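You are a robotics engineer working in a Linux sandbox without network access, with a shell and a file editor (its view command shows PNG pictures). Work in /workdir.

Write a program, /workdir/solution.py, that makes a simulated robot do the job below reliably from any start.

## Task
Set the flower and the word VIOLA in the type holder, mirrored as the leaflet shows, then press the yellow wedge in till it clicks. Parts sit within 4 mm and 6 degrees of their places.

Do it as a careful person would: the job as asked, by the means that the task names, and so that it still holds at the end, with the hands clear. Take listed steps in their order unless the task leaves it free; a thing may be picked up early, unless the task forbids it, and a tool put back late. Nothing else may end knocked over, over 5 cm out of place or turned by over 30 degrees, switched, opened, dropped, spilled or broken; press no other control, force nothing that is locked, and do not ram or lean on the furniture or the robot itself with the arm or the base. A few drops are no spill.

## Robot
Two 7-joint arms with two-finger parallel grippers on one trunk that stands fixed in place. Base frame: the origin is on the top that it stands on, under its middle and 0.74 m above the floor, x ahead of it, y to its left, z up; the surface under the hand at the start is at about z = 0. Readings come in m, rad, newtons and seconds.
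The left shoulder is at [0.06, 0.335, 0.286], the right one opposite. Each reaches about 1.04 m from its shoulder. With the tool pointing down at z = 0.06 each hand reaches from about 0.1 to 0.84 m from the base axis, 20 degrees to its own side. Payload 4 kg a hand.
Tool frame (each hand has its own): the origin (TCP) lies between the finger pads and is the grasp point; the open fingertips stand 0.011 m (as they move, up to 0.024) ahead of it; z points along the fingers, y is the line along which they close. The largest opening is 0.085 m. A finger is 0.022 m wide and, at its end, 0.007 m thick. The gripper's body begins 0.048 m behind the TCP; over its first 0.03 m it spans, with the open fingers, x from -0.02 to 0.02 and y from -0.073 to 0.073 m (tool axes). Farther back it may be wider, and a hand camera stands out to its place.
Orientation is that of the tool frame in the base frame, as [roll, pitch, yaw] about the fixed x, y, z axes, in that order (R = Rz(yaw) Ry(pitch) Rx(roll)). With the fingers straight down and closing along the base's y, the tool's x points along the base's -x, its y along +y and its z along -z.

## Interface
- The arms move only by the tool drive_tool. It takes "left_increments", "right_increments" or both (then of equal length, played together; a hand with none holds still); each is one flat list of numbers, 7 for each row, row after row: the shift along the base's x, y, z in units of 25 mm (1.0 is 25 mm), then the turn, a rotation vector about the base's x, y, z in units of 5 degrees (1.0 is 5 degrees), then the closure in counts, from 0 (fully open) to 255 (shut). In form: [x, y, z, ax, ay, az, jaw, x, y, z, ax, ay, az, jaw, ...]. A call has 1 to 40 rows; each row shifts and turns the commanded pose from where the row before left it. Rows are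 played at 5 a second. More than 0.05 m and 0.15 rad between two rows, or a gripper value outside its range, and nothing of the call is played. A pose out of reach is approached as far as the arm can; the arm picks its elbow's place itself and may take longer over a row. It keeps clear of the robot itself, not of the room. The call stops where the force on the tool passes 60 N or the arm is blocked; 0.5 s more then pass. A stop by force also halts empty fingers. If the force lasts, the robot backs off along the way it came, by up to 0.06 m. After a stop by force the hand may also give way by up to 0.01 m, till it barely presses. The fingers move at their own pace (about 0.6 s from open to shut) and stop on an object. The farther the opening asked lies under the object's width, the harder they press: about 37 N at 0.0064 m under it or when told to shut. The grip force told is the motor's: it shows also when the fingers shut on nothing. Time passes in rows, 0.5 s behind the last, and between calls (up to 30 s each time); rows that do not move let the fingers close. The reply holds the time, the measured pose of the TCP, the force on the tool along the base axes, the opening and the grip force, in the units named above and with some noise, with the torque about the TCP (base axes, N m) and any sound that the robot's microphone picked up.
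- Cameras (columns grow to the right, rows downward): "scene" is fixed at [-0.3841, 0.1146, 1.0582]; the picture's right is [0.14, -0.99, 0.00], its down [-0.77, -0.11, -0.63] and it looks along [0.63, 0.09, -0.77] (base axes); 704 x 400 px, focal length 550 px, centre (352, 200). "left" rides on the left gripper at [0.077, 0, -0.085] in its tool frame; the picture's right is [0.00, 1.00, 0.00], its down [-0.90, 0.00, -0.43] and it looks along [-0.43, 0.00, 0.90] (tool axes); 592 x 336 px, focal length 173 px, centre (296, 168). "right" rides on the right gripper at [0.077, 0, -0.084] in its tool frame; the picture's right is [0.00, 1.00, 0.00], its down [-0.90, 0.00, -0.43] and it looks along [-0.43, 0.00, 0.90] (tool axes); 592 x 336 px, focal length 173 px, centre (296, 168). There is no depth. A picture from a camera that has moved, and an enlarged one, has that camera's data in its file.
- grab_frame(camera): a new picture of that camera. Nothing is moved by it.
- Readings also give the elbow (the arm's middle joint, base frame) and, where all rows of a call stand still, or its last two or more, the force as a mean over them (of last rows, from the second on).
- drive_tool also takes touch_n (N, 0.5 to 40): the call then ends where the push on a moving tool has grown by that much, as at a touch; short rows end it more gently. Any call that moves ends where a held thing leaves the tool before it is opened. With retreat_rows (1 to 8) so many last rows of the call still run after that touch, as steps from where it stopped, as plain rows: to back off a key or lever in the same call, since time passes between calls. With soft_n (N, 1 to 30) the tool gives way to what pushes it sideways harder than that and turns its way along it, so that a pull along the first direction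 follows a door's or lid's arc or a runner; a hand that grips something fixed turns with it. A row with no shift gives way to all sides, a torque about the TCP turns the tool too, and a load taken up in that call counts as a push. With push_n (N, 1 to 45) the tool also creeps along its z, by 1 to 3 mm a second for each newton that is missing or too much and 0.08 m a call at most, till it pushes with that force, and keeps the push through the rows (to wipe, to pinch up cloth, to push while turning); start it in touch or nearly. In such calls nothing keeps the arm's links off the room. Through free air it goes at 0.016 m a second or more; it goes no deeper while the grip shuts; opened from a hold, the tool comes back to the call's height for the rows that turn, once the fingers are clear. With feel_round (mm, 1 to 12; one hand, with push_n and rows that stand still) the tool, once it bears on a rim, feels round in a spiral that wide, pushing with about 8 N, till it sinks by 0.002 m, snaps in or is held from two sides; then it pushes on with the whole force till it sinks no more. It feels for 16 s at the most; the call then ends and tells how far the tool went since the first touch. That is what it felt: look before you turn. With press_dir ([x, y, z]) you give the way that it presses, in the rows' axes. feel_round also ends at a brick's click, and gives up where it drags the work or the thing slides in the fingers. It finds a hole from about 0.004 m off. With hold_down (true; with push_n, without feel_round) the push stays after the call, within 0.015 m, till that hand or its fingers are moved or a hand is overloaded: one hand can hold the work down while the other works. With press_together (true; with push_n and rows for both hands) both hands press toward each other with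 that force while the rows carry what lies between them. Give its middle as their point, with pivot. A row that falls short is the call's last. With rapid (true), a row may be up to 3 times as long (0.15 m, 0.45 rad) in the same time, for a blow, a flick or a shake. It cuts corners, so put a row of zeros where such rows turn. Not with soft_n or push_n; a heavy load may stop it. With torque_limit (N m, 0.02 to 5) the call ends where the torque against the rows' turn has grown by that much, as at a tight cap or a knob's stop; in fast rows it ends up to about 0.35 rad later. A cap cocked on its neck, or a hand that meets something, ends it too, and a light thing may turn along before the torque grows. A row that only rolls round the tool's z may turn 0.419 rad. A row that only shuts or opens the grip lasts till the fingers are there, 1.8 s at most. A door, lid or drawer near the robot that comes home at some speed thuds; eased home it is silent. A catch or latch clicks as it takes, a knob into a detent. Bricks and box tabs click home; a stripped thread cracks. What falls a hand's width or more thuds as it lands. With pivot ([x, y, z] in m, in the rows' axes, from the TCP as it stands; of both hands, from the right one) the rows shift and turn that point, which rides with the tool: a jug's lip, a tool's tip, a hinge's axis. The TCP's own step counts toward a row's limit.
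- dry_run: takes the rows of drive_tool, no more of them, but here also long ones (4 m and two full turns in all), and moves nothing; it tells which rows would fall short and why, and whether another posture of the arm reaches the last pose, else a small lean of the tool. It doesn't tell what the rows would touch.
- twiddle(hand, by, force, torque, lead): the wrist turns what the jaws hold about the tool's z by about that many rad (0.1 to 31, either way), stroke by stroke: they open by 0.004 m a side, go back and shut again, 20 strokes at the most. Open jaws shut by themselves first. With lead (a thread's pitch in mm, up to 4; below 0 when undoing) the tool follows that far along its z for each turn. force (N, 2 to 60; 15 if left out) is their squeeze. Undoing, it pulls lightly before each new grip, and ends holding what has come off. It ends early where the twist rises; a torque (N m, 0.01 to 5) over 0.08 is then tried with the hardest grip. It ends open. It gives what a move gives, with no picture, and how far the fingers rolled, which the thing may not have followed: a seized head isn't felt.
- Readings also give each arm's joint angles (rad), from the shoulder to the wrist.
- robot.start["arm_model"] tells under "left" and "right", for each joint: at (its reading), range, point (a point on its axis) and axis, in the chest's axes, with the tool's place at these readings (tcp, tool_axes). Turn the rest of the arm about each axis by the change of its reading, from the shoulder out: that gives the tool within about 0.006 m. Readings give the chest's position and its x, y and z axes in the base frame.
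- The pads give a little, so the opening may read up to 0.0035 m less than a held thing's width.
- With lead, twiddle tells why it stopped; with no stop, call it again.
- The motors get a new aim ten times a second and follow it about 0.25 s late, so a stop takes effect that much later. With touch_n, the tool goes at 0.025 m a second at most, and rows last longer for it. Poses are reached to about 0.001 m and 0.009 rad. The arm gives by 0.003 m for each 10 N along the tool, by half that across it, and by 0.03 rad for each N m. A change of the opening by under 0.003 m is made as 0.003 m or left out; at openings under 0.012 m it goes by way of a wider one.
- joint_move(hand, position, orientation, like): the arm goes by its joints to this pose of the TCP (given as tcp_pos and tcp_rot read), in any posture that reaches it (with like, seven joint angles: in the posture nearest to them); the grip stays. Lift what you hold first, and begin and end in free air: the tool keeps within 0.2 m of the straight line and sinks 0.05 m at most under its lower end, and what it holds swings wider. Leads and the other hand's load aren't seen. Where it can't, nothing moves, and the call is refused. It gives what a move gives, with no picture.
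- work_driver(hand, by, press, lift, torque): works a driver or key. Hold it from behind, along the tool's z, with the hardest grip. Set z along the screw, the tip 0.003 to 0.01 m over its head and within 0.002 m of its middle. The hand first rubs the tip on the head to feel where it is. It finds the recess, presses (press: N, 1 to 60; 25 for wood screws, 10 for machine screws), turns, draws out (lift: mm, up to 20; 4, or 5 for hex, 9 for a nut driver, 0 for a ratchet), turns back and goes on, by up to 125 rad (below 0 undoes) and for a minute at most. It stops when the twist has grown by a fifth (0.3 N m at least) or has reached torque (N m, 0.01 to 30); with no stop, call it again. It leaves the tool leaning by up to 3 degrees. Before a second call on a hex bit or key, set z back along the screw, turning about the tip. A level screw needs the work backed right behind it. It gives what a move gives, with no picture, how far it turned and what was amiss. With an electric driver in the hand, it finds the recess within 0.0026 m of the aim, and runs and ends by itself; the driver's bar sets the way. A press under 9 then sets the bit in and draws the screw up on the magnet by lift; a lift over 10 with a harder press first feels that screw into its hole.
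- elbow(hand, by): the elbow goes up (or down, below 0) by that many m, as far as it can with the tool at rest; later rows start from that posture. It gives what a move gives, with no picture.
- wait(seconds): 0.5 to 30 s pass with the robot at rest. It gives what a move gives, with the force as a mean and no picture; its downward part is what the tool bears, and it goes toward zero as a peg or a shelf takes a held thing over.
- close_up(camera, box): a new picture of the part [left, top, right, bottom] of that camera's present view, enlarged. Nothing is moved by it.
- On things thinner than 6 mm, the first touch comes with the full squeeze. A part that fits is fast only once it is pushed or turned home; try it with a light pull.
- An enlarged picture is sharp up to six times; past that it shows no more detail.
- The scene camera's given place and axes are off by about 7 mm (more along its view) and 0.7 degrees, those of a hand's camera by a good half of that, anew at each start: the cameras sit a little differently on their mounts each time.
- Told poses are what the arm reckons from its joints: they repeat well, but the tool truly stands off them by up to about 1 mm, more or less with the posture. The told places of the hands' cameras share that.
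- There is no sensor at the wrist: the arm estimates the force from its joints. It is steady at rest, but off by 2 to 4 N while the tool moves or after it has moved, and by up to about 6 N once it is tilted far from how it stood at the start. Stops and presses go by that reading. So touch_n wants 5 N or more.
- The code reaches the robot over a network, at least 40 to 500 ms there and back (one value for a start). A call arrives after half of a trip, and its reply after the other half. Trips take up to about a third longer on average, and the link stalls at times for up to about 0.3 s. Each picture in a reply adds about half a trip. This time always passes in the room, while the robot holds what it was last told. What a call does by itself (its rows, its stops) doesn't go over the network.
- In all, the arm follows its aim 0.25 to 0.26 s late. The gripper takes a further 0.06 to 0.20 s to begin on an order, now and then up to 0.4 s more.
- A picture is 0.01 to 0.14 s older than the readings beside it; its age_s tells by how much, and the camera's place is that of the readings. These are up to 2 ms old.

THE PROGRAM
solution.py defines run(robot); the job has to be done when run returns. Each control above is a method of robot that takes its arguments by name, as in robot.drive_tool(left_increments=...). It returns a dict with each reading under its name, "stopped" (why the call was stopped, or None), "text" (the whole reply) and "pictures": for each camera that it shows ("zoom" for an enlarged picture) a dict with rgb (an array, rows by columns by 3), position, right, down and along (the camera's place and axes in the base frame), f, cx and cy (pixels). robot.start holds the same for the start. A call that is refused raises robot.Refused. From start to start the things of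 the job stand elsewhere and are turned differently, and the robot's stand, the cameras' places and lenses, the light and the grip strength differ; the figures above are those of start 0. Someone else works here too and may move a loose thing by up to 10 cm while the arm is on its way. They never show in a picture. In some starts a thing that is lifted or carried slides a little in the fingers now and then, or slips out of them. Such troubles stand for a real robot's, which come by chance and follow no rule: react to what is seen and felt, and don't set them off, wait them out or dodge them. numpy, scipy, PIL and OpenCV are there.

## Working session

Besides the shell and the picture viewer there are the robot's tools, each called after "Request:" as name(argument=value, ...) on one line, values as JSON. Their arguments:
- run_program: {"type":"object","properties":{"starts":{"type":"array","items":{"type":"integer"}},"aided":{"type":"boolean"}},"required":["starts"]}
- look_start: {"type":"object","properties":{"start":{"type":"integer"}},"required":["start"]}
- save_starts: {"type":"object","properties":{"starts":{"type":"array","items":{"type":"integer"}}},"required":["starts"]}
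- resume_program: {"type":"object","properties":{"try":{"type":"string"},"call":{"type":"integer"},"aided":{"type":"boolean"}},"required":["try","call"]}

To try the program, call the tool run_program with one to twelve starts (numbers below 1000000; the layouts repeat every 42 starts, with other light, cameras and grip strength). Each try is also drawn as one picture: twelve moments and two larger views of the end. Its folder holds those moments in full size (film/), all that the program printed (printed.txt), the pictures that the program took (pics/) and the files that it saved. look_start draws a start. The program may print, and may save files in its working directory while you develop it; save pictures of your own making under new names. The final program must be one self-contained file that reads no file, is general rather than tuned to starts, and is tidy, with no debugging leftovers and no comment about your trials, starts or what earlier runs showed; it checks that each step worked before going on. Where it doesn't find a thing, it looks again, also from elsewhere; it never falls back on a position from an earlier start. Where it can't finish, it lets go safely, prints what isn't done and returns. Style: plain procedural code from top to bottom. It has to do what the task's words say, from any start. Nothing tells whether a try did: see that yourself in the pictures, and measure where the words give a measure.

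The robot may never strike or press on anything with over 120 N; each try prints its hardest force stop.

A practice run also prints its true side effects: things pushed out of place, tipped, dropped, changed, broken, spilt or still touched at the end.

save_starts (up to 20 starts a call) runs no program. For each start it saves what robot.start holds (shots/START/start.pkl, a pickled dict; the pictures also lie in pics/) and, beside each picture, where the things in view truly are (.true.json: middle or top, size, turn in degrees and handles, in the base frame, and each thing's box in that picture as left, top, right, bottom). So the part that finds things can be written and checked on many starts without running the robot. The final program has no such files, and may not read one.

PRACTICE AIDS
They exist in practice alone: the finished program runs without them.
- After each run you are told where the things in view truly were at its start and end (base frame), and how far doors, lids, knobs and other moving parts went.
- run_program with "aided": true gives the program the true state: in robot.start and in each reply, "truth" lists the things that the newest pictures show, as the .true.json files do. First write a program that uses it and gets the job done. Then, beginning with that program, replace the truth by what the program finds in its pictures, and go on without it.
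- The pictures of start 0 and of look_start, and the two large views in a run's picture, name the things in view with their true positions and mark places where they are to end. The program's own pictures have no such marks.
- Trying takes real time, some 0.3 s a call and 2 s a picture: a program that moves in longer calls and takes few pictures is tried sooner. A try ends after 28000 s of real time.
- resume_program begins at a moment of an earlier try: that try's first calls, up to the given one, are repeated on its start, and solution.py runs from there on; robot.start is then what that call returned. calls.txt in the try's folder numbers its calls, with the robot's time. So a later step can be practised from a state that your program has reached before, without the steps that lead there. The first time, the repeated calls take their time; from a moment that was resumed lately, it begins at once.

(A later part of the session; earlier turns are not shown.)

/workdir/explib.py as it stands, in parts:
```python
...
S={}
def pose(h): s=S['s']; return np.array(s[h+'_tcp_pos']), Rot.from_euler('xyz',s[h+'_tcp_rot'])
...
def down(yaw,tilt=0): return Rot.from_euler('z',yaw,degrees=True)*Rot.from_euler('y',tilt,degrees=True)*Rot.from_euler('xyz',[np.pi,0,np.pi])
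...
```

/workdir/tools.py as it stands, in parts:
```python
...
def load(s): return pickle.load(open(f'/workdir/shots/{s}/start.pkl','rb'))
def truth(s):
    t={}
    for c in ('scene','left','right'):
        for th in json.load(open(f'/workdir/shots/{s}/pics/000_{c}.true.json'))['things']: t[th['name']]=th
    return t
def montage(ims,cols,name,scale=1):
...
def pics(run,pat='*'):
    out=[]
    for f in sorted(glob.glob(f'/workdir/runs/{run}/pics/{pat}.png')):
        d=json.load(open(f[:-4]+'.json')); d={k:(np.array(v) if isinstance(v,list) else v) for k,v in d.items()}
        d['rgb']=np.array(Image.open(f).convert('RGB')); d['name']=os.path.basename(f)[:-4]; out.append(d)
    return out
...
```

View /workdir/tmp/m1.png

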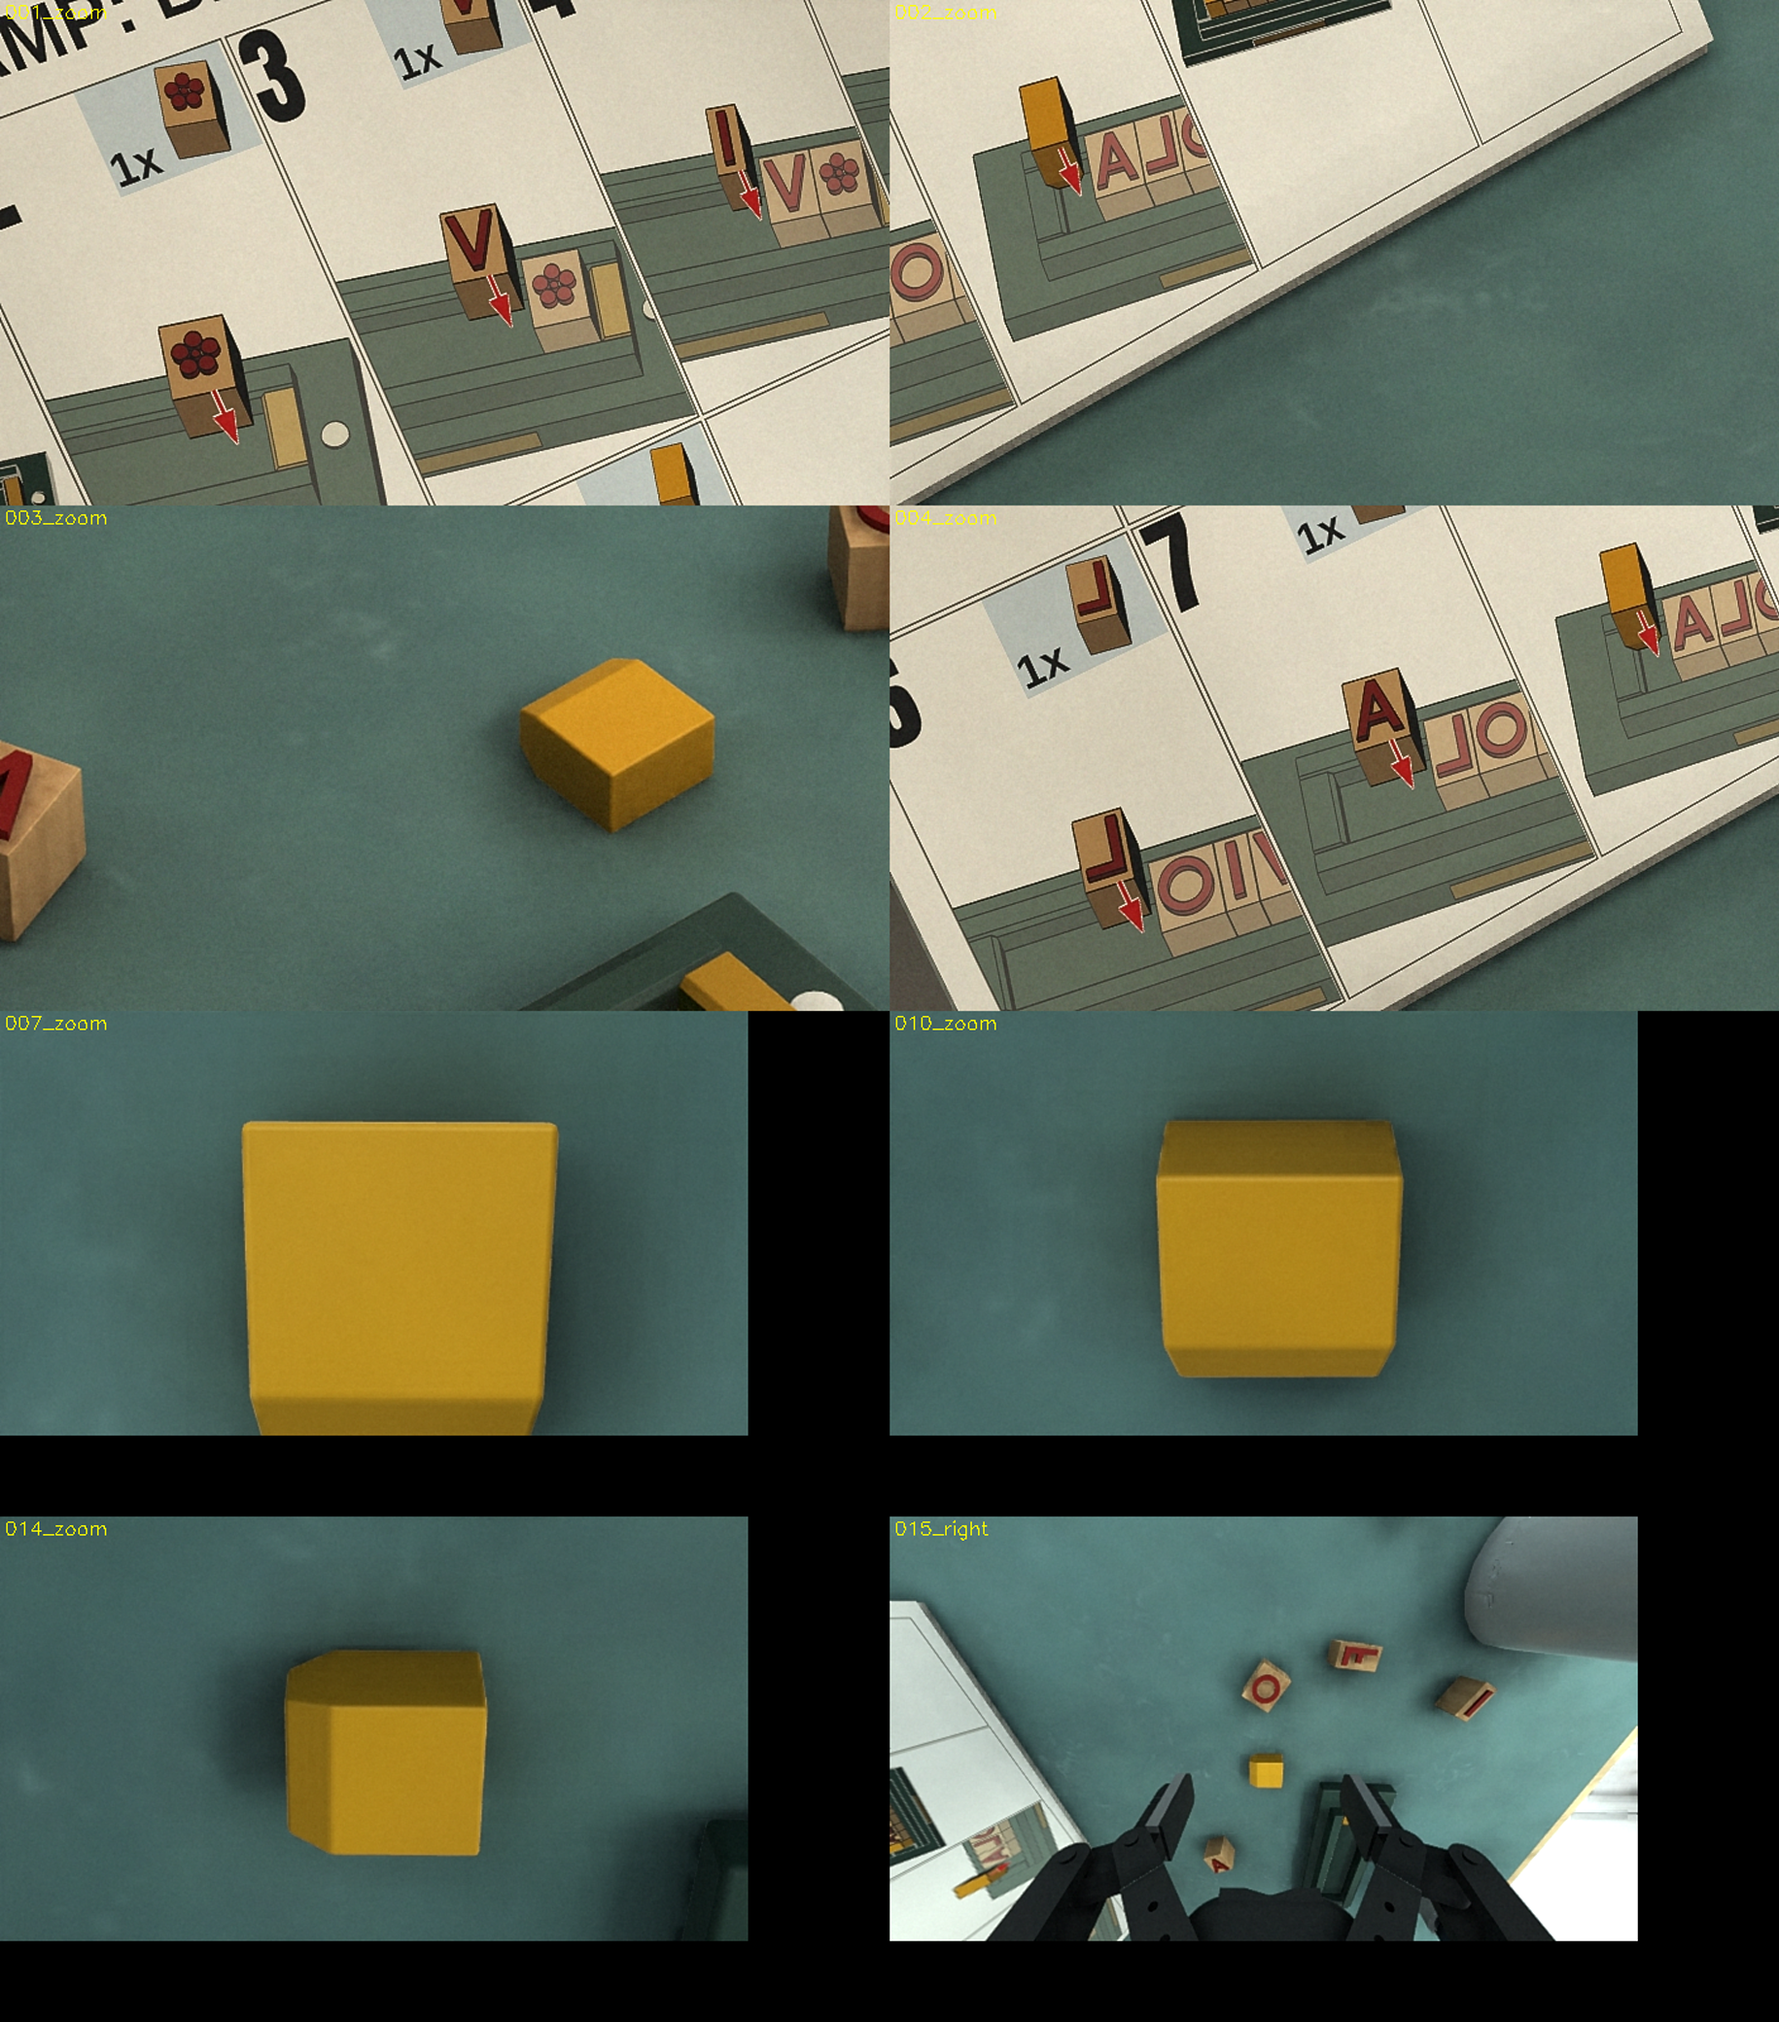

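View /workdir/tmp/m2.png

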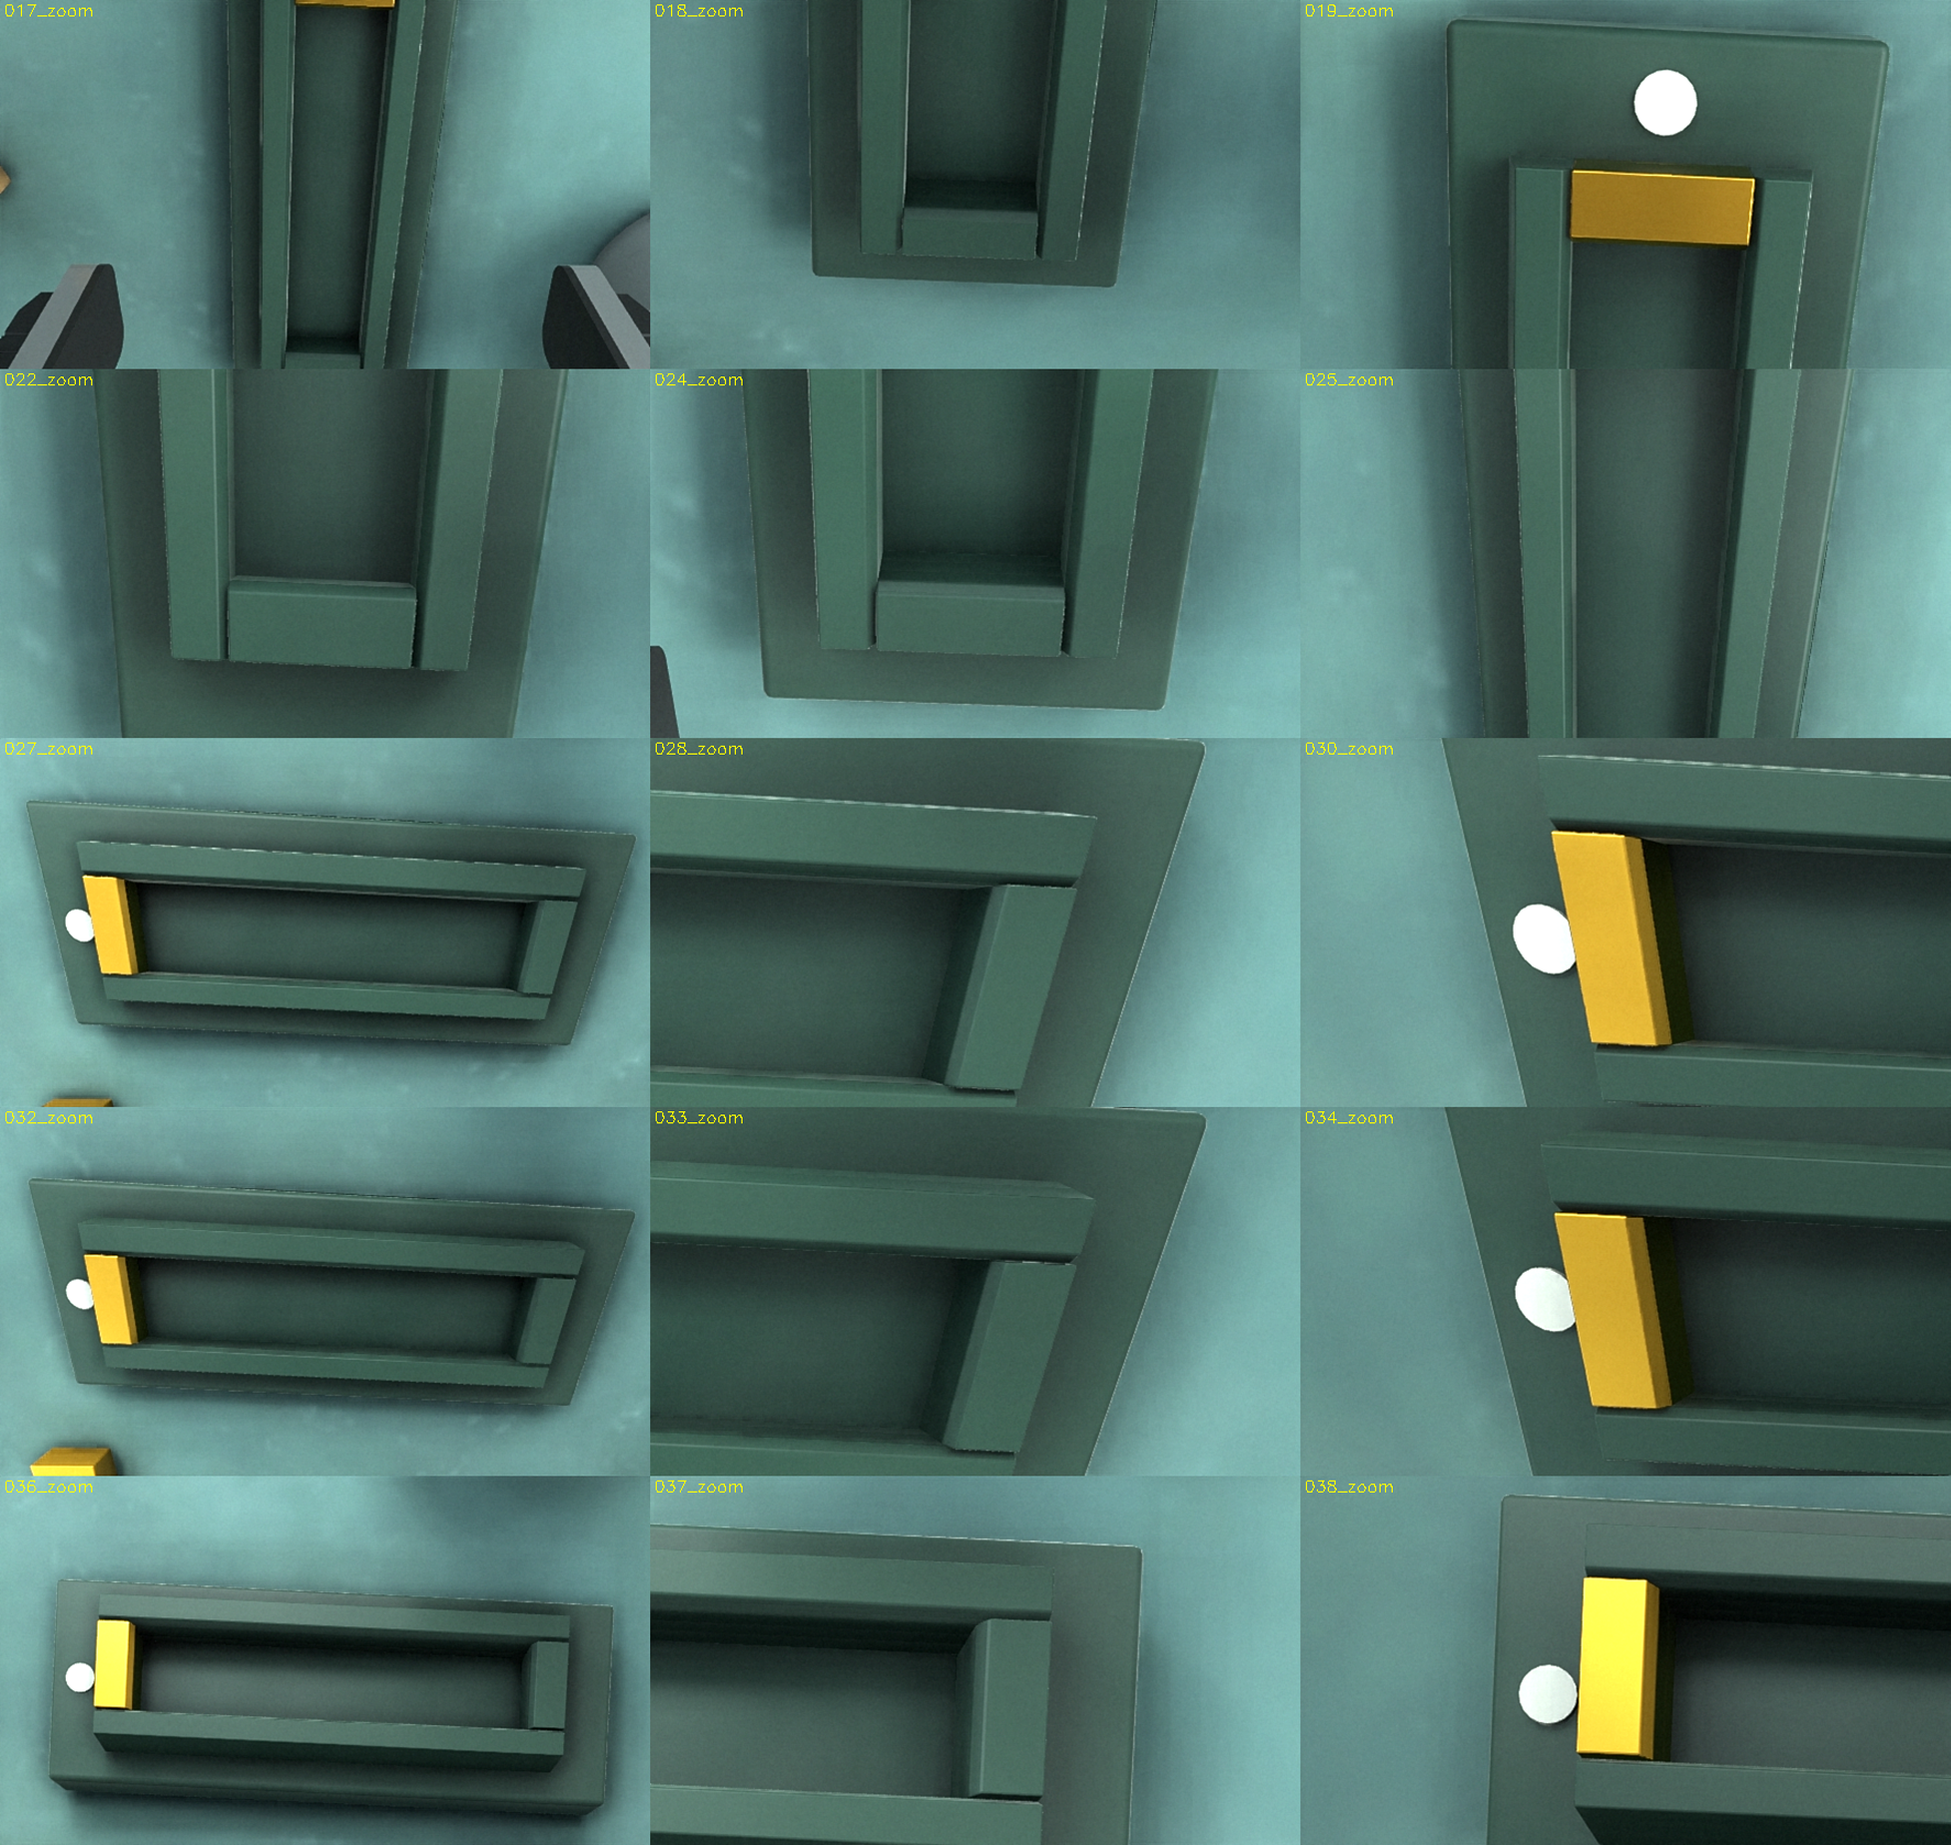

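```bash
cd /workdir; cat >> tools.py <<'E'
def proj(p,X):
    v=np.asarray(X,float)-p['position']; z=v@p['along']
    return np.stack([p['cx']+p['f']*(v@p['right'])/z,p['cy']+p['f']*(v@p['down'])/z],-1)
def ray(p,u,v):
    d=p['along']+p['right']*(u-p['cx'])/p['f']+p['down']*(v-p['cy'])/p['f']; return d/np.linalg.norm(d)
def rect(p,c,yaw,z,hx,hy,res,grid=True,gain=1.5):
    xs=np.arange(-hx,hx,res); ys=np.arange(hy,-hy,-res); X,Y=np.meshgrid(xs,ys)
    ca,sa=np.cos(yaw),np.sin(yaw)
    W=np.stack([c[0]+ca*X-sa*Y,c[1]+sa*X+ca*Y,0*X+z],-1)
    uv=proj(p,W).astype(np.float32)-0.5
    im=np.clip(cv2.remap(p['rgb'],uv[...,0],uv[...,1],cv2.INTER_CUBIC)*float(gain),0,255).astype(np.uint8)
    if grid:
        for g in np.arange(-30,31)*0.01:
            if abs(g)<hx: cv2.line(im,(int(round((g+hx)/res)),0),(int(round((g+hx)/res)),8),(255,0,255),1); cv2.putText(im,f'{g*1000:.0f}',(int((g+hx)/res)-8,20),0,0.35,(255,255,255),1)
            if abs(g)<hy: cv2.line(im,(0,int(round((hy-g)/res))),(8,int(round((hy-g)/res))),(255,0,255),1); cv2.putText(im,f'{g*1000:.0f}',(10,int((hy-g)/res)+4),0,0.35,(255,255,255),1)
    return im
E
python -c "
from tools import *
P={p['name'][:3]:p for p in pics('005_start2')}
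montage([rect(P[k],[0.153,-0.058],np.radians(-92),z,0.11,0.045,0.00025) for k in ['036','027','019'] for z in (0.012,0.027)],2,'tmp/m1.png')
"
```

```text
(no output)
```

View /workdir/tmp/m1.png

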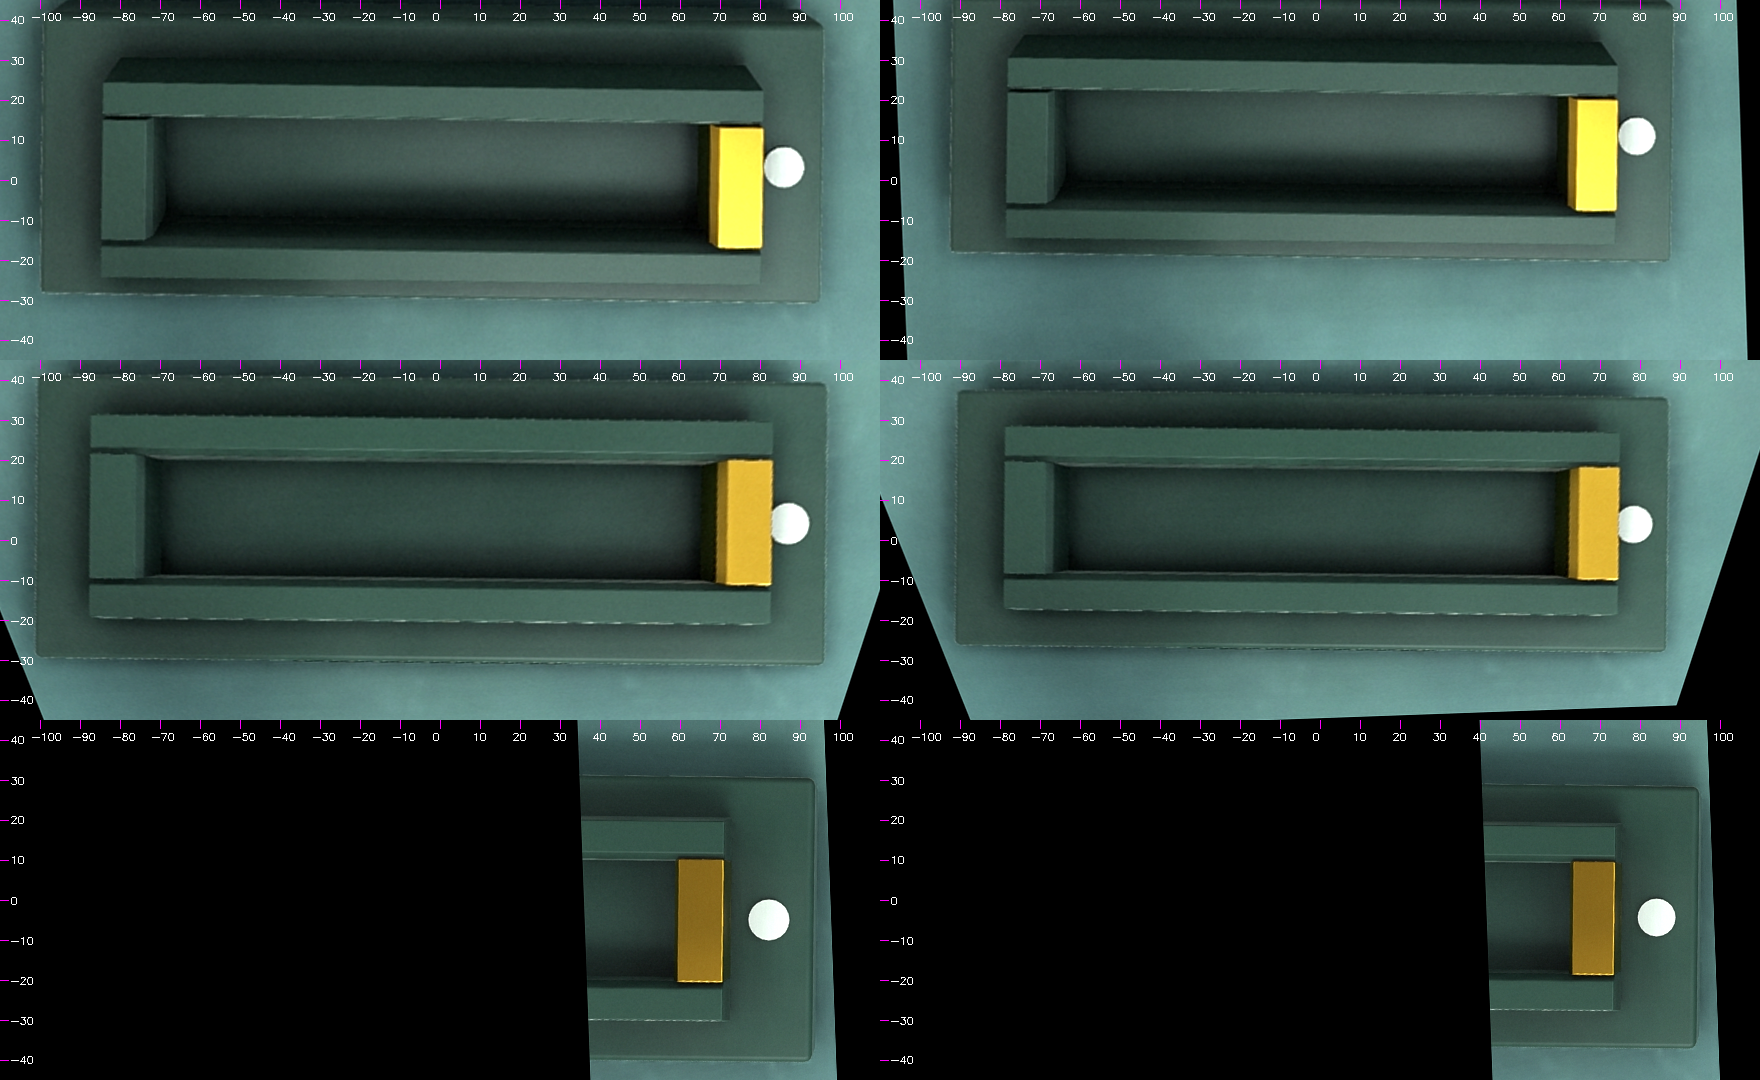

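```bash
cd /workdir; python -c "
from tools import *
im=np.full((1000,1400,3),255,np.uint8)
def px(x,y): return int(700-y*1100),int(850-x*1100)
for g in np.arange(-6,8)*0.1:
    cv2.line(im,px(g,-1),px(g,1),(225,225,225),1); cv2.line(im,px(-1,g),px(1,g),(225,225,225),1)
for c in [(0,0),(0.06,0.33),(0.06,-0.33)]: cv2.circle(im,px(*c),50,(0,0,0),2)
sizes={}
for s in range(32):
    for k,v in truth(s).items():
        x,y,z=v['centre']; a=np.radians(v['yaw'])
        sizes.setdefault(k,set()).add((tuple(v['size']),v['tilt'],z))
        if k in('type holder','leaflet'):
            r=cv2.boxPoints(((x,y),(v['size'][0],v['size'][1]),v['yaw']))
            cv2.polylines(im,[np.array([px(*q) for q in r])],True,(0,150,0) if k[0]=='t' else (200,200,255),1)
            if k[0]=='t': cv2.putText(im,str(s),px(x+0.08*np.cos(a),y+0.08*np.sin(a)),0,0.5,(0,100,0),2)
        else:
            col=(220,160,0) if 'wedge' in k else (150,150,150) if k[7:9] in('t ','f ') else (200,0,0)
            cv2.circle(im,px(x,y),5,col,-1); cv2.putText(im,str(s),px(x,y-0.005),0,0.35,col,1)
Image.fromarray(im).save('tmp/m1.png')
for k,v in sizes.items(): print(k,v)
print([ (s,round(load(s)['pictures']['left']['f']),round(load(s)['pictures']['right']['f'])) for s in range(32)])
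from scipy.spatial.transform import Rotation as Rot
for s in range(0,32,3):
  d=load(s)
  for h in ('left','right'):
    p=d['pictures'][h]; R=Rot.from_euler('xyz',d[h+'_tcp_rot']).inv()
    print(s,h,np.round(R.apply(p['position']-d[h+'_tcp_pos']),4),np.round(R.apply(p['along']),3),np.round(R.apply(p['right']),3),p['rgb'].shape,d[h+'_joint angles'],d['chest position'])
"
cp explib.py solution.py; cat >> solution.py <<'E'
import time
def rows(h,p,R):
    p0,R0=pose(h); d=np.array(p)-p0; r=(R*R0.inv()).as_rotvec()
    return [float(x) for x in list(d/0.025)+list(np.degrees(r)/5)+[0]]
def run(robot):
    S['s']=robot.start
    print([a for a in dir(robot) if a[0]!='_'])
    for h,p,R in [('right',[0.183,-0.058,0.06],down(0)),('right',[0.15,-0.35,0.02],down(0)),('left',[0.15,-0.35,0.02],down(0)),('left',[0.086,-0.249,0.02],down(0)),('right',[0.086,-0.249,0.02],down(0)),('right',[0.04,-0.07,0.02],down(0)),('left',[0.04,-0.07,0.02],down(90)),('right',[0.3,-0.07,0.02],down(90))]:
        t=time.time(); r=robot.dry_run(**{h+'_increments':rows(h,p,R)}); print(h,p,time.time()-t,r)
    for h,p,R in [('right',[0.183,-0.058,0.12],down(0)),('right',[0.086,-0.249,0.12],down(0)),('right',[0.04,-0.07,0.12],down(-90))]:
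        try:
            r=robot.joint_move(hand=h,position=p,orientation=[float(x) for x in R.as_euler('xyz')]); print(r['text'],r.keys())
        except robot.Refused as e: print('refused',e)
E
```

```text
type holder {((0.2, 0.072, 0.027), 0, 0.014)}
flower block {((0.022, 0.028, 0.027), 0, 0.013)}
letter v block {((0.021, 0.028, 0.027), 0, 0.013)}
letter i block {((0.012, 0.028, 0.027), 0, 0.013)}
letter o block {((0.023, 0.028, 0.027), 0, 0.013)}
letter l block {((0.017, 0.028, 0.027), 0, 0.013)}
letter a block {((0.022, 0.028, 0.027), 0, 0.013)}
yellow wedge {((0.016, 0.028, 0.03), 90, 0.008)}
leaflet {((0.42, 0.193, 0.265), 0, 0.133)}
letter t block {((0.019, 0.028, 0.027), 0, 0.013)}
letter f block {((0.016, 0.028, 0.027), 0, 0.013)}
[(0, 173, 173), (1, 173, 173), (2, 173, 173), (3, 173, 173), (4, 173, 173), (5, 173, 173), (6, 173, 173), (7, 173, 173), (8, 173, 173), (9, 173, 173), (10, 173, 173), (11, 173, 173), (12, 173, 173), (13, 173, 173), (14, 173, 173), (15, 173, 173), (16, 173, 173), (17, 173, 173), (18, 173, 173), (19, 173, 173), (20, 173, 173), (21, 173, 173), (22, 173, 173), (23, 173, 173), (24, 173, 173), (25, 173, 173), (26, 173, 173), (27, 173, 173), (28, 173, 173), (29, 173, 173), (30, 173, 173), (31, 173, 173)]
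0 left [ 0.0766  0.001  -0.0852] [-0.431  0.001  0.902] [-0.     1.    -0.001] (336, 592, 3) [-0.002, 0.127, 0.588, 1.696, -0.072, 1.34, -2.539] [-0.0001, 0.0002, 0.2858]
0 right [ 0.0763  0.001  -0.0839] [-0.433  0.002  0.902] [ 0.002  1.    -0.002] (336, 592, 3) [0.911, 0.438, 0.066, 1.316, -0.028, 1.388, 2.295] [-0.0001, 0.0002, 0.2858]
3 left [ 0.0767 -0.0013 -0.0854] [-0.43   0.     0.903] [0. 1. 0.] (336, 592, 3) [-0.543, 0.429, -1.033, 1.485, 0.368, 1.436, 2.641] [-0.0, -0.0001, 0.2858]
3 right [ 0.0765 -0.0013 -0.0838] [-0.431 -0.002  0.902] [-0.001  1.     0.001] (336, 592, 3) [0.389, 0.192, -0.328, 1.529, 0.063, 1.431, 2.421] [-0.0, -0.0001, 0.2858]
6 left [ 0.0777 -0.     -0.0845] [-0.432 -0.001  0.902] [0.    1.    0.001] (336, 592, 3) [-0.021, 0.262, 0.593, 1.639, -0.15, 1.288, -2.503] [0.0001, 0.0, 0.2857]
6 right [ 0.0781 -0.0002 -0.0842] [-0.43  -0.001  0.903] [-0.001  1.     0.   ] (336, 592, 3) [0.913, 0.445, 0.056, 1.299, -0.024, 1.396, 2.283] [0.0001, 0.0, 0.2857]
9 left [ 0.0774 -0.0003 -0.0848] [-0.43  -0.001  0.903] [0.001 1.    0.002] (336, 592, 3) [0.429, 0.225, -0.316, 1.546, 0.072, 1.382, 2.391] [0.0, 0.0002, 0.2858]
9 right [ 0.0784 -0.0005 -0.0836] [-0.43  -0.001  0.903] [0.001 1.    0.002] (336, 592, 3) [2.087, -0.559, 1.278, 1.784, 0.531, 1.539, 2.265] [0.0, 0.0002, 0.2858]
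12 left [ 0.0771  0.0004 -0.0849] [-0.431  0.001  0.902] [ 0.001  1.    -0.001] (336, 592, 3) [-0.918, 0.637, -1.482, 1.768, 0.651, 1.36, 2.44] [-0.0, 0.0001, 0.2858]
12 right [ 0.0769  0.001  -0.084 ] [-0.43   0.001  0.903] [ 0.001  1.    -0.   ] (336, 592, 3) [0.579, 0.279, -0.197, 1.52, 0.058, 1.346, 2.36] [-0.0, 0.0001, 0.2858]
15 left [ 0.0774  0.0006 -0.0847] [-0.431 -0.     0.902] [-0.001  1.     0.   ] (336, 592, 3) [-0.075, 0.517, 0.689, 1.361, -0.325, 1.377, -2.381] [-0.0001, 0.0, 0.2859]
15 right [ 0.0778  0.0014 -0.0839] [-0.431  0.     0.903] [0.001 1.    0.   ] (336, 592, 3) [0.82, 0.36, 0.009, 1.271, -0.003, 1.51, 2.33] [-0.0001, 0.0, 0.2859]
18 left [ 0.0763  0.0004 -0.085 ] [-0.431  0.001  0.902] [ 0.001  1.    -0.001] (336, 592, 3) [-0.127, 0.332, -0.726, 1.637, 0.23, 1.26, 2.499] [-0.0, -0.0001, 0.2859]
18 right [ 0.0759  0.0004 -0.0841] [-0.43   0.001  0.903] [ 0.002  1.    -0.001] (336, 592, 3) [-0.138, 0.318, -0.777, 1.477, 0.223, 1.436, 2.498] [-0.0, -0.0001, 0.2859]
21 left [ 0.0761  0.     -0.085 ] [-0.431  0.002  0.902] [ 0.001  1.    -0.001] (336, 592, 3) [0.159, 0.414, -0.538, 1.508, 0.218, 1.278, 2.421] [0.0001, 0.0001, 0.2858]
21 right [ 0.0757 -0.0003 -0.0839] [-0.432  0.001  0.902] [ 0.002  1.    -0.001] (336, 592, 3) [-0.623, 0.649, -1.379, 1.536, 0.639, 1.484, 2.367] [0.0001, 0.0001, 0.2858]
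24 left [ 0.0772 -0.0004 -0.0852] [-0.43  -0.001  0.903] [-0.     1.     0.001] (336, 592, 3) [-0.677, 0.461, 0.042, 1.449, -0.019, 1.232, -2.421] [-0.0, 0.0002, 0.2858]
24 right [ 0.0783 -0.001  -0.0837] [-0.431 -0.     0.902] [0. 1. 0.] (336, 592, 3) [0.841, 0.408, 0.003, 1.396, -0.002, 1.337, 2.306] [-0.0, 0.0002, 0.2858]
27 left [ 0.077  -0.0011 -0.0857] [-0.43   0.002  0.903] [-0.001  1.    -0.003] (336, 592, 3) [-0.529, 0.422, 0.188, 1.491, -0.082, 1.234, -2.414] [-0.0001, -0.0, 0.2857]
27 right [ 0.0776 -0.002  -0.0836] [-0.431  0.002  0.902] [ 0.001  1.    -0.002] (336, 592, 3) [0.843, 0.374, 0.03, 1.306, -0.01, 1.461, 2.328] [-0.0001, -0.0, 0.2857]
30 left [ 0.076  -0.0001 -0.0851] [-0.43   0.001  0.903] [ 0.001  1.    -0.   ] (336, 592, 3) [0.939, 0.45, 0.082, 1.21, -0.037, 1.482, 2.281] [-0.0001, -0.0, 0.2856]
30 right [ 0.0754 -0.0001 -0.0838] [-0.43   0.     0.903] [ 0.  1. -0.] (336, 592, 3) [0.187, 0.351, 0.782, 1.616, -0.255, 1.279, -2.503] [-0.0001, -0.0, 0.2856]
```

View /workdir/tmp/m1.png

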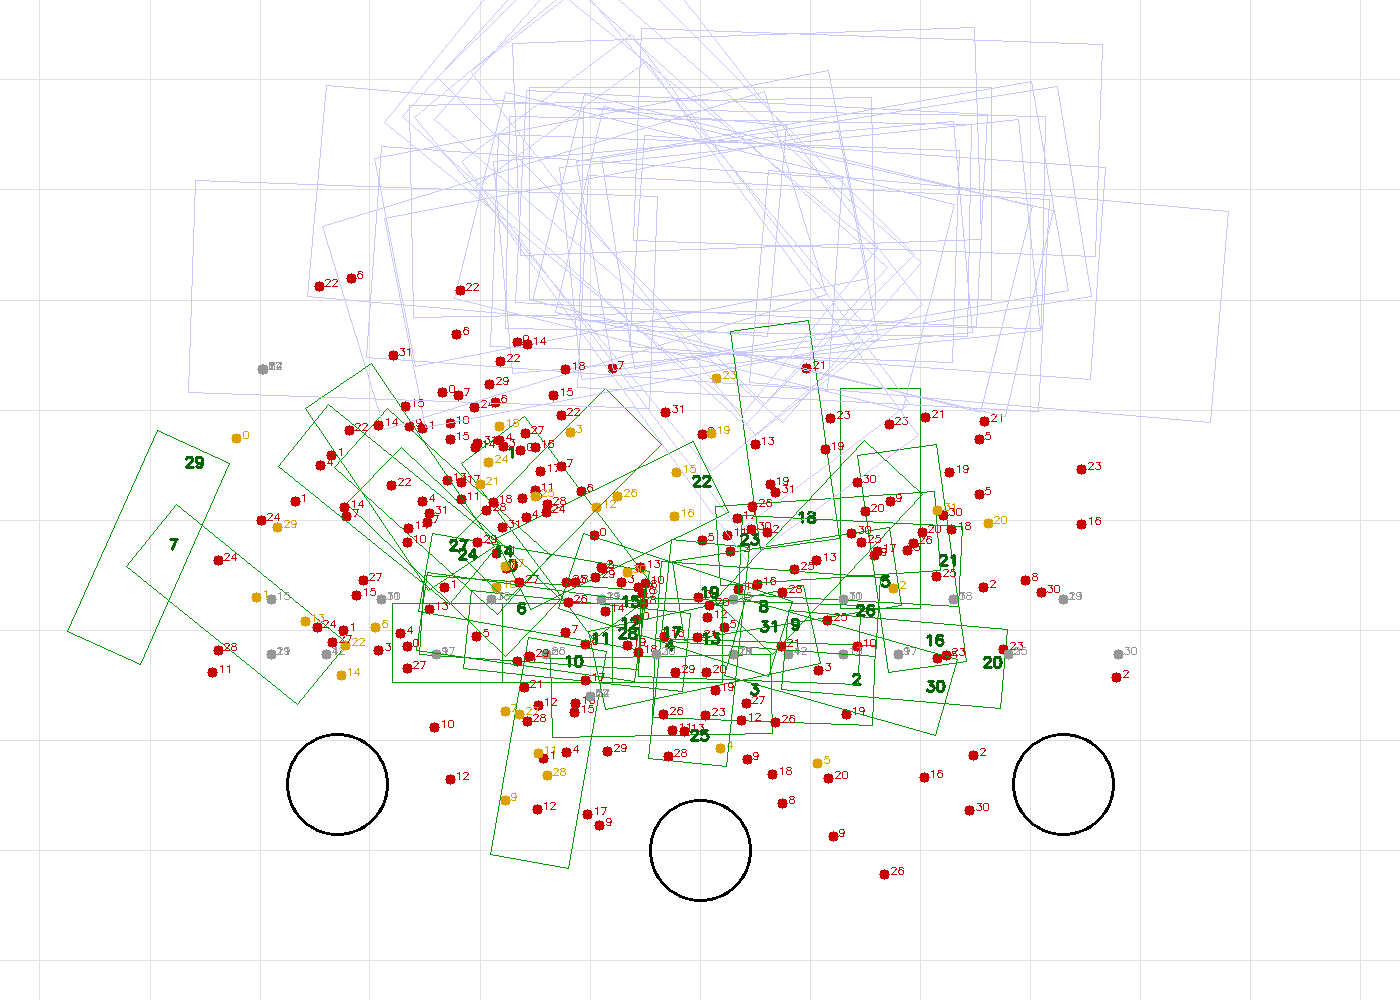

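Request:
run_program(starts=[2], aided=true)

```text
start 2: the program ran to its end; ended at 17 s after 11 calls; force stops 0; side effects: none; picture: runs/006_start2/film.png
truly, at the start (base frame, m): type holder middle [0.153, -0.058, 0.014], turned -92.0 degrees; flower block middle [0.378, -0.002, 0.013], turned -21.0 degrees; letter v block middle [0.257, 0.09, 0.013], turned -11.0 degrees; letter i block middle [0.086, -0.249, 0.013], turned 154.0 degrees; letter o block middle [0.239, -0.258, 0.013], turned -34.0 degrees; letter l block middle [0.157, -0.379, 0.013], turned -145.0 degrees; letter a block middle [0.289, -0.061, 0.013], turned -156.0 degrees; yellow wedge middle [0.238, -0.176, 0.008], turned 0.0 degrees; leaflet middle [0.546, -0.091, 0.133], turned -84.0 degrees; letter t block middle [0.178, 0.14, 0.013], turned -86.0 degrees
truly, at the end (base frame, m): type holder middle [0.153, -0.058, 0.014], turned -92.0 degrees; flower block middle [0.378, -0.002, 0.013], turned -21.0 degrees; letter v block middle [0.257, 0.09, 0.013], turned -11.0 degrees; letter i block middle [0.086, -0.249, 0.013], turned 154.0 degrees; letter o block middle [0.239, -0.258, 0.013], turned -34.0 degrees; letter l block middle [0.157, -0.379, 0.013], turned -145.0 degrees; letter a block middle [0.289, -0.061, 0.013], turned -156.0 degrees; yellow wedge middle [0.238, -0.176, 0.008], turned 0.0 degrees; letter t block middle [0.178, 0.14, 0.013], turned -86.0 degrees; letter f block middle [0.178, -0.28, 0.013], turned -96.0 degrees; leaflet middle [0.546, -0.091, 0.133], turned -84.0 degrees
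133], 'size': [0.42, 0.193, 0.265], 'yaw': -84.0, 'tilt': 0, 'foot_top_z': [0.0, 0.265]}, {'name': 'letter t block', 'centre': [0.178, 0.14, 0.013], 'size': [0.019, 0.028, 0.027], 'yaw': -86.0, 'tilt': 0, 'foot_top_z': [0.0, 0.027]}], 'pictures': {}}
t: 11.9
left_tcp_pos: [0.4531, 0.0804, 0.3461]
left_tcp_rot: [3.142, 0.002, 3.141]
left_contact_force: [0.0, 0.0, -0.1]
left_torque: [-0.01, 0.0, 0.01]
left_finger_gap: 0.0851
left_finger_force: 0.1
left_joint angles: [0.347, 0.393, -0.342, 1.267, 0.131, 1.503, 2.468]
left_elbow: [0.2111, 0.281, 0.6751]
right_tcp_pos: [0.1828, -0.0575, 0.12]
right_tcp_rot: [-3.14, 0.004, 3.141]
right_contact_force: [0.6, -0.7, 1.2]
right_torque: [0.15, -0.03, -0.15]
right_finger_gap: 0.0851
right_finger_force: 0.0
right_joint angles: [0.297, 0.606, -1.196, 2.224, 0.792, 0.846, 1.129]
right_elbow: [0.2868, -0.27, 0.6349]
chest position: [0.0, -0.0001, 0.2859]
chest axes: [[1.0, 0.0, 0.0], [0.0, 1.0, 0.0], [0.0, 0.0, 1.0]] dict_keys(['stopped', 'text', 't', 'left_tcp_pos', 'left_tcp_rot', 'left_contact_force', 'left_torque', 'left_finger_gap', 'left_finger_force', 'left_joint angles', 'left_elbow', 'right_tcp_pos', 'right_tcp_rot', 'right_contact_force', 'right_torque', 'right_finger_gap', 'right_finger_force', 'right_joint angles', 'right_elbow', 'chest position', 'chest axes', 'truth', 'pictures'])
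refused it found no way there; nothing moved
t: 16.5
left_tcp_pos: [0.4531, 0.0805, 0.3461]
left_tcp_rot: [3.142, 0.002, 3.141]
left_contact_force: [0.0, 0.0, -0.2]
left_torque: [-0.01, 0.0, 0.01]
left_finger_gap: 0.0851
left_finger_force: 0.1
left_joint angles: [0.346, 0.393, -0.342, 1.267, 0.131, 1.503, 2.468]
left_elbow: [0.2111, 0.281, 0.6751]
right_tcp_pos: [0.0403, -0.0697, 0.1202]
right_tcp_rot: [-3.138, -0.002, 1.574]
right_contact_force: [0.5, -1.5, 0.9]
right_torque: [0.27, -0.03, -0.13]
right_finger_gap: 0.0851
right_finger_force: 0.0
right_joint angles: [1.525, 0.229, -0.131, 2.354, 0.051, 0.557, -0.12]
right_elbow: [0.0699, -0.2361, 0.6958]
chest position: [0.0, -0.0001, 0.2859]
chest axes: [[1.0, 0.0, 0.0], [0.0, 1.0, 0.0], [0.0, 0.0, 1.0]] dict_keys(['stopped', 'text', 't', 'left_tcp_pos', 'left_tcp_rot', 'left_contact_force', 'left_torque', 'left_finger_gap', 'left_finger_force', 'left_joint angles', 'left_elbow', 'right_tcp_pos', 'right_tcp_rot', 'right_contact_force', 'right_torque', 'right_finger_gap', 'right_finger_force', 'right_joint angles', 'right_elbow', 'chest position', 'chest axes', 'truth', 'pictures'])
```

```bash
cd /workdir; sed -e "s/'truth'.*//" runs/006_start2/printed.txt | head -12 | cut -c1-900; python -c "
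from tools import *
p=load(0)['pictures']['scene']['rgb']; q=load(9)['pictures']['scene']['rgb'];r=load(6)['pictures']['scene']['rgb'];t=load(8)['pictures']['scene']['rgb']
montage([q,r,t,load(26)['pictures']['scene']['rgb']],2,'tmp/m1.png',1.4)"
```

```text
['Refused', 'start']
right [0.183, -0.058, 0.06] 0.5500144958496094 {'stopped': None, 'text': "right hand would fall short: row 1 (row 1: the arm would meet the robot's body; short by 0.012 m and 0.0 rad; another posture of the arm reaches the last pose)", 'right hand would fall short': "row 1 (row 1: the arm would meet the robot's body; short by 0.012 m and 0.0 rad; another posture of the arm reaches the last pose)", 
right [0.15, -0.35, 0.02] 0.3582942485809326 {'stopped': None, 'text': 'right hand would fall short: row 1 (row 1: joint 4 at its end (1 is at the shoulder); short by 0.15 m and 0.0 rad; no clear posture reaches the last pose from here; it does with the tool turned by [0.367, 0.367, 0.0] rad about the base axes)', 'right hand would fall short': 'row 1 (row 1: joint 4 at its end (1 is at the shoulder); short by 0.15 m and 0.0 rad; no clear posture reaches the last pose from here; it does with the tool turned by [0.367, 0.367, 0.0] rad about the base axes)', 
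left [0.15, -0.35, 0.02] 0.5384011268615723 {'stopped': None, 'text': 'left hand would fall short: row 1 (row 1: the arm would meet the other arm; short by 0.226 m and 0.0 rad; no clear posture reaches the last pose from here)', 'left hand would fall short': 'row 1 (row 1: the arm would meet the other arm; short by 0.226 m and 0.0 rad; no clear posture reaches the last pose from here)', 
left [0.086, -0.249, 0.02] 0.5981733798980713 {'stopped': None, 'text': "left hand would fall short: row 1 (row 1: the arm would meet the robot's body; short by 0.049 m and 0.0 rad; no clear posture reaches the last pose from here)", 'left hand would fall short': "row 1 (row 1: the arm would meet the robot's body; short by 0.049 m and 0.0 rad; no clear posture reaches the last pose from here)", 
right [0.086, -0.249, 0.02] 0.39116573333740234 {'stopped': None, 'text': 'right hand would fall short: row 1 (row 1: joint 4 at its end (1 is at the shoulder); short by 0.218 m and 0.0 rad; no clear posture reaches the last pose from here)', 'right hand would fall short': 'row 1 (row 1: joint 4 at its end (1 is at the shoulder); short by 0.218 m and 0.0 rad; no clear posture reaches the last pose from here)', 
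right [0.04, -0.07, 0.02] 0.5141866207122803 {'stopped': None, 'text': 'right hand would fall short: row 1 (row 1: joint 4, 7 at its end (1 is at the shoulder); short by 0.244 m and 0.0 rad; no clear posture reaches the last pose from here)', 'right hand would fall short': 'row 1 (row 1: joint 4, 7 at its end (1 is at the shoulder); short by 0.244 m and 0.0 rad; no clear posture reaches the last pose from here)', 
left [0.04, -0.07, 0.02] 0.6209568977355957 {'stopped': None, 'text': "left hand would fall short: row 1 (row 1: the arm would meet the robot's body; short by 0.065 m and 0.192 rad; another posture of the arm reaches the last pose)", 'left hand would fall short': "row 1 (row 1: the arm would meet the robot's body; short by 0.065 m and 0.192 rad; another posture of the arm reaches the last pose)", 
right [0.3, -0.07, 0.02] 0.15680861473083496 {'stopped': None, 'text': 'every row is in reach', 'every row is in reach': '', 
t: 11.9
left_tcp_pos: [0.4531, 0.0804, 0.3461]
left_tcp_rot: [3.142, 0.002, 3.141]
```

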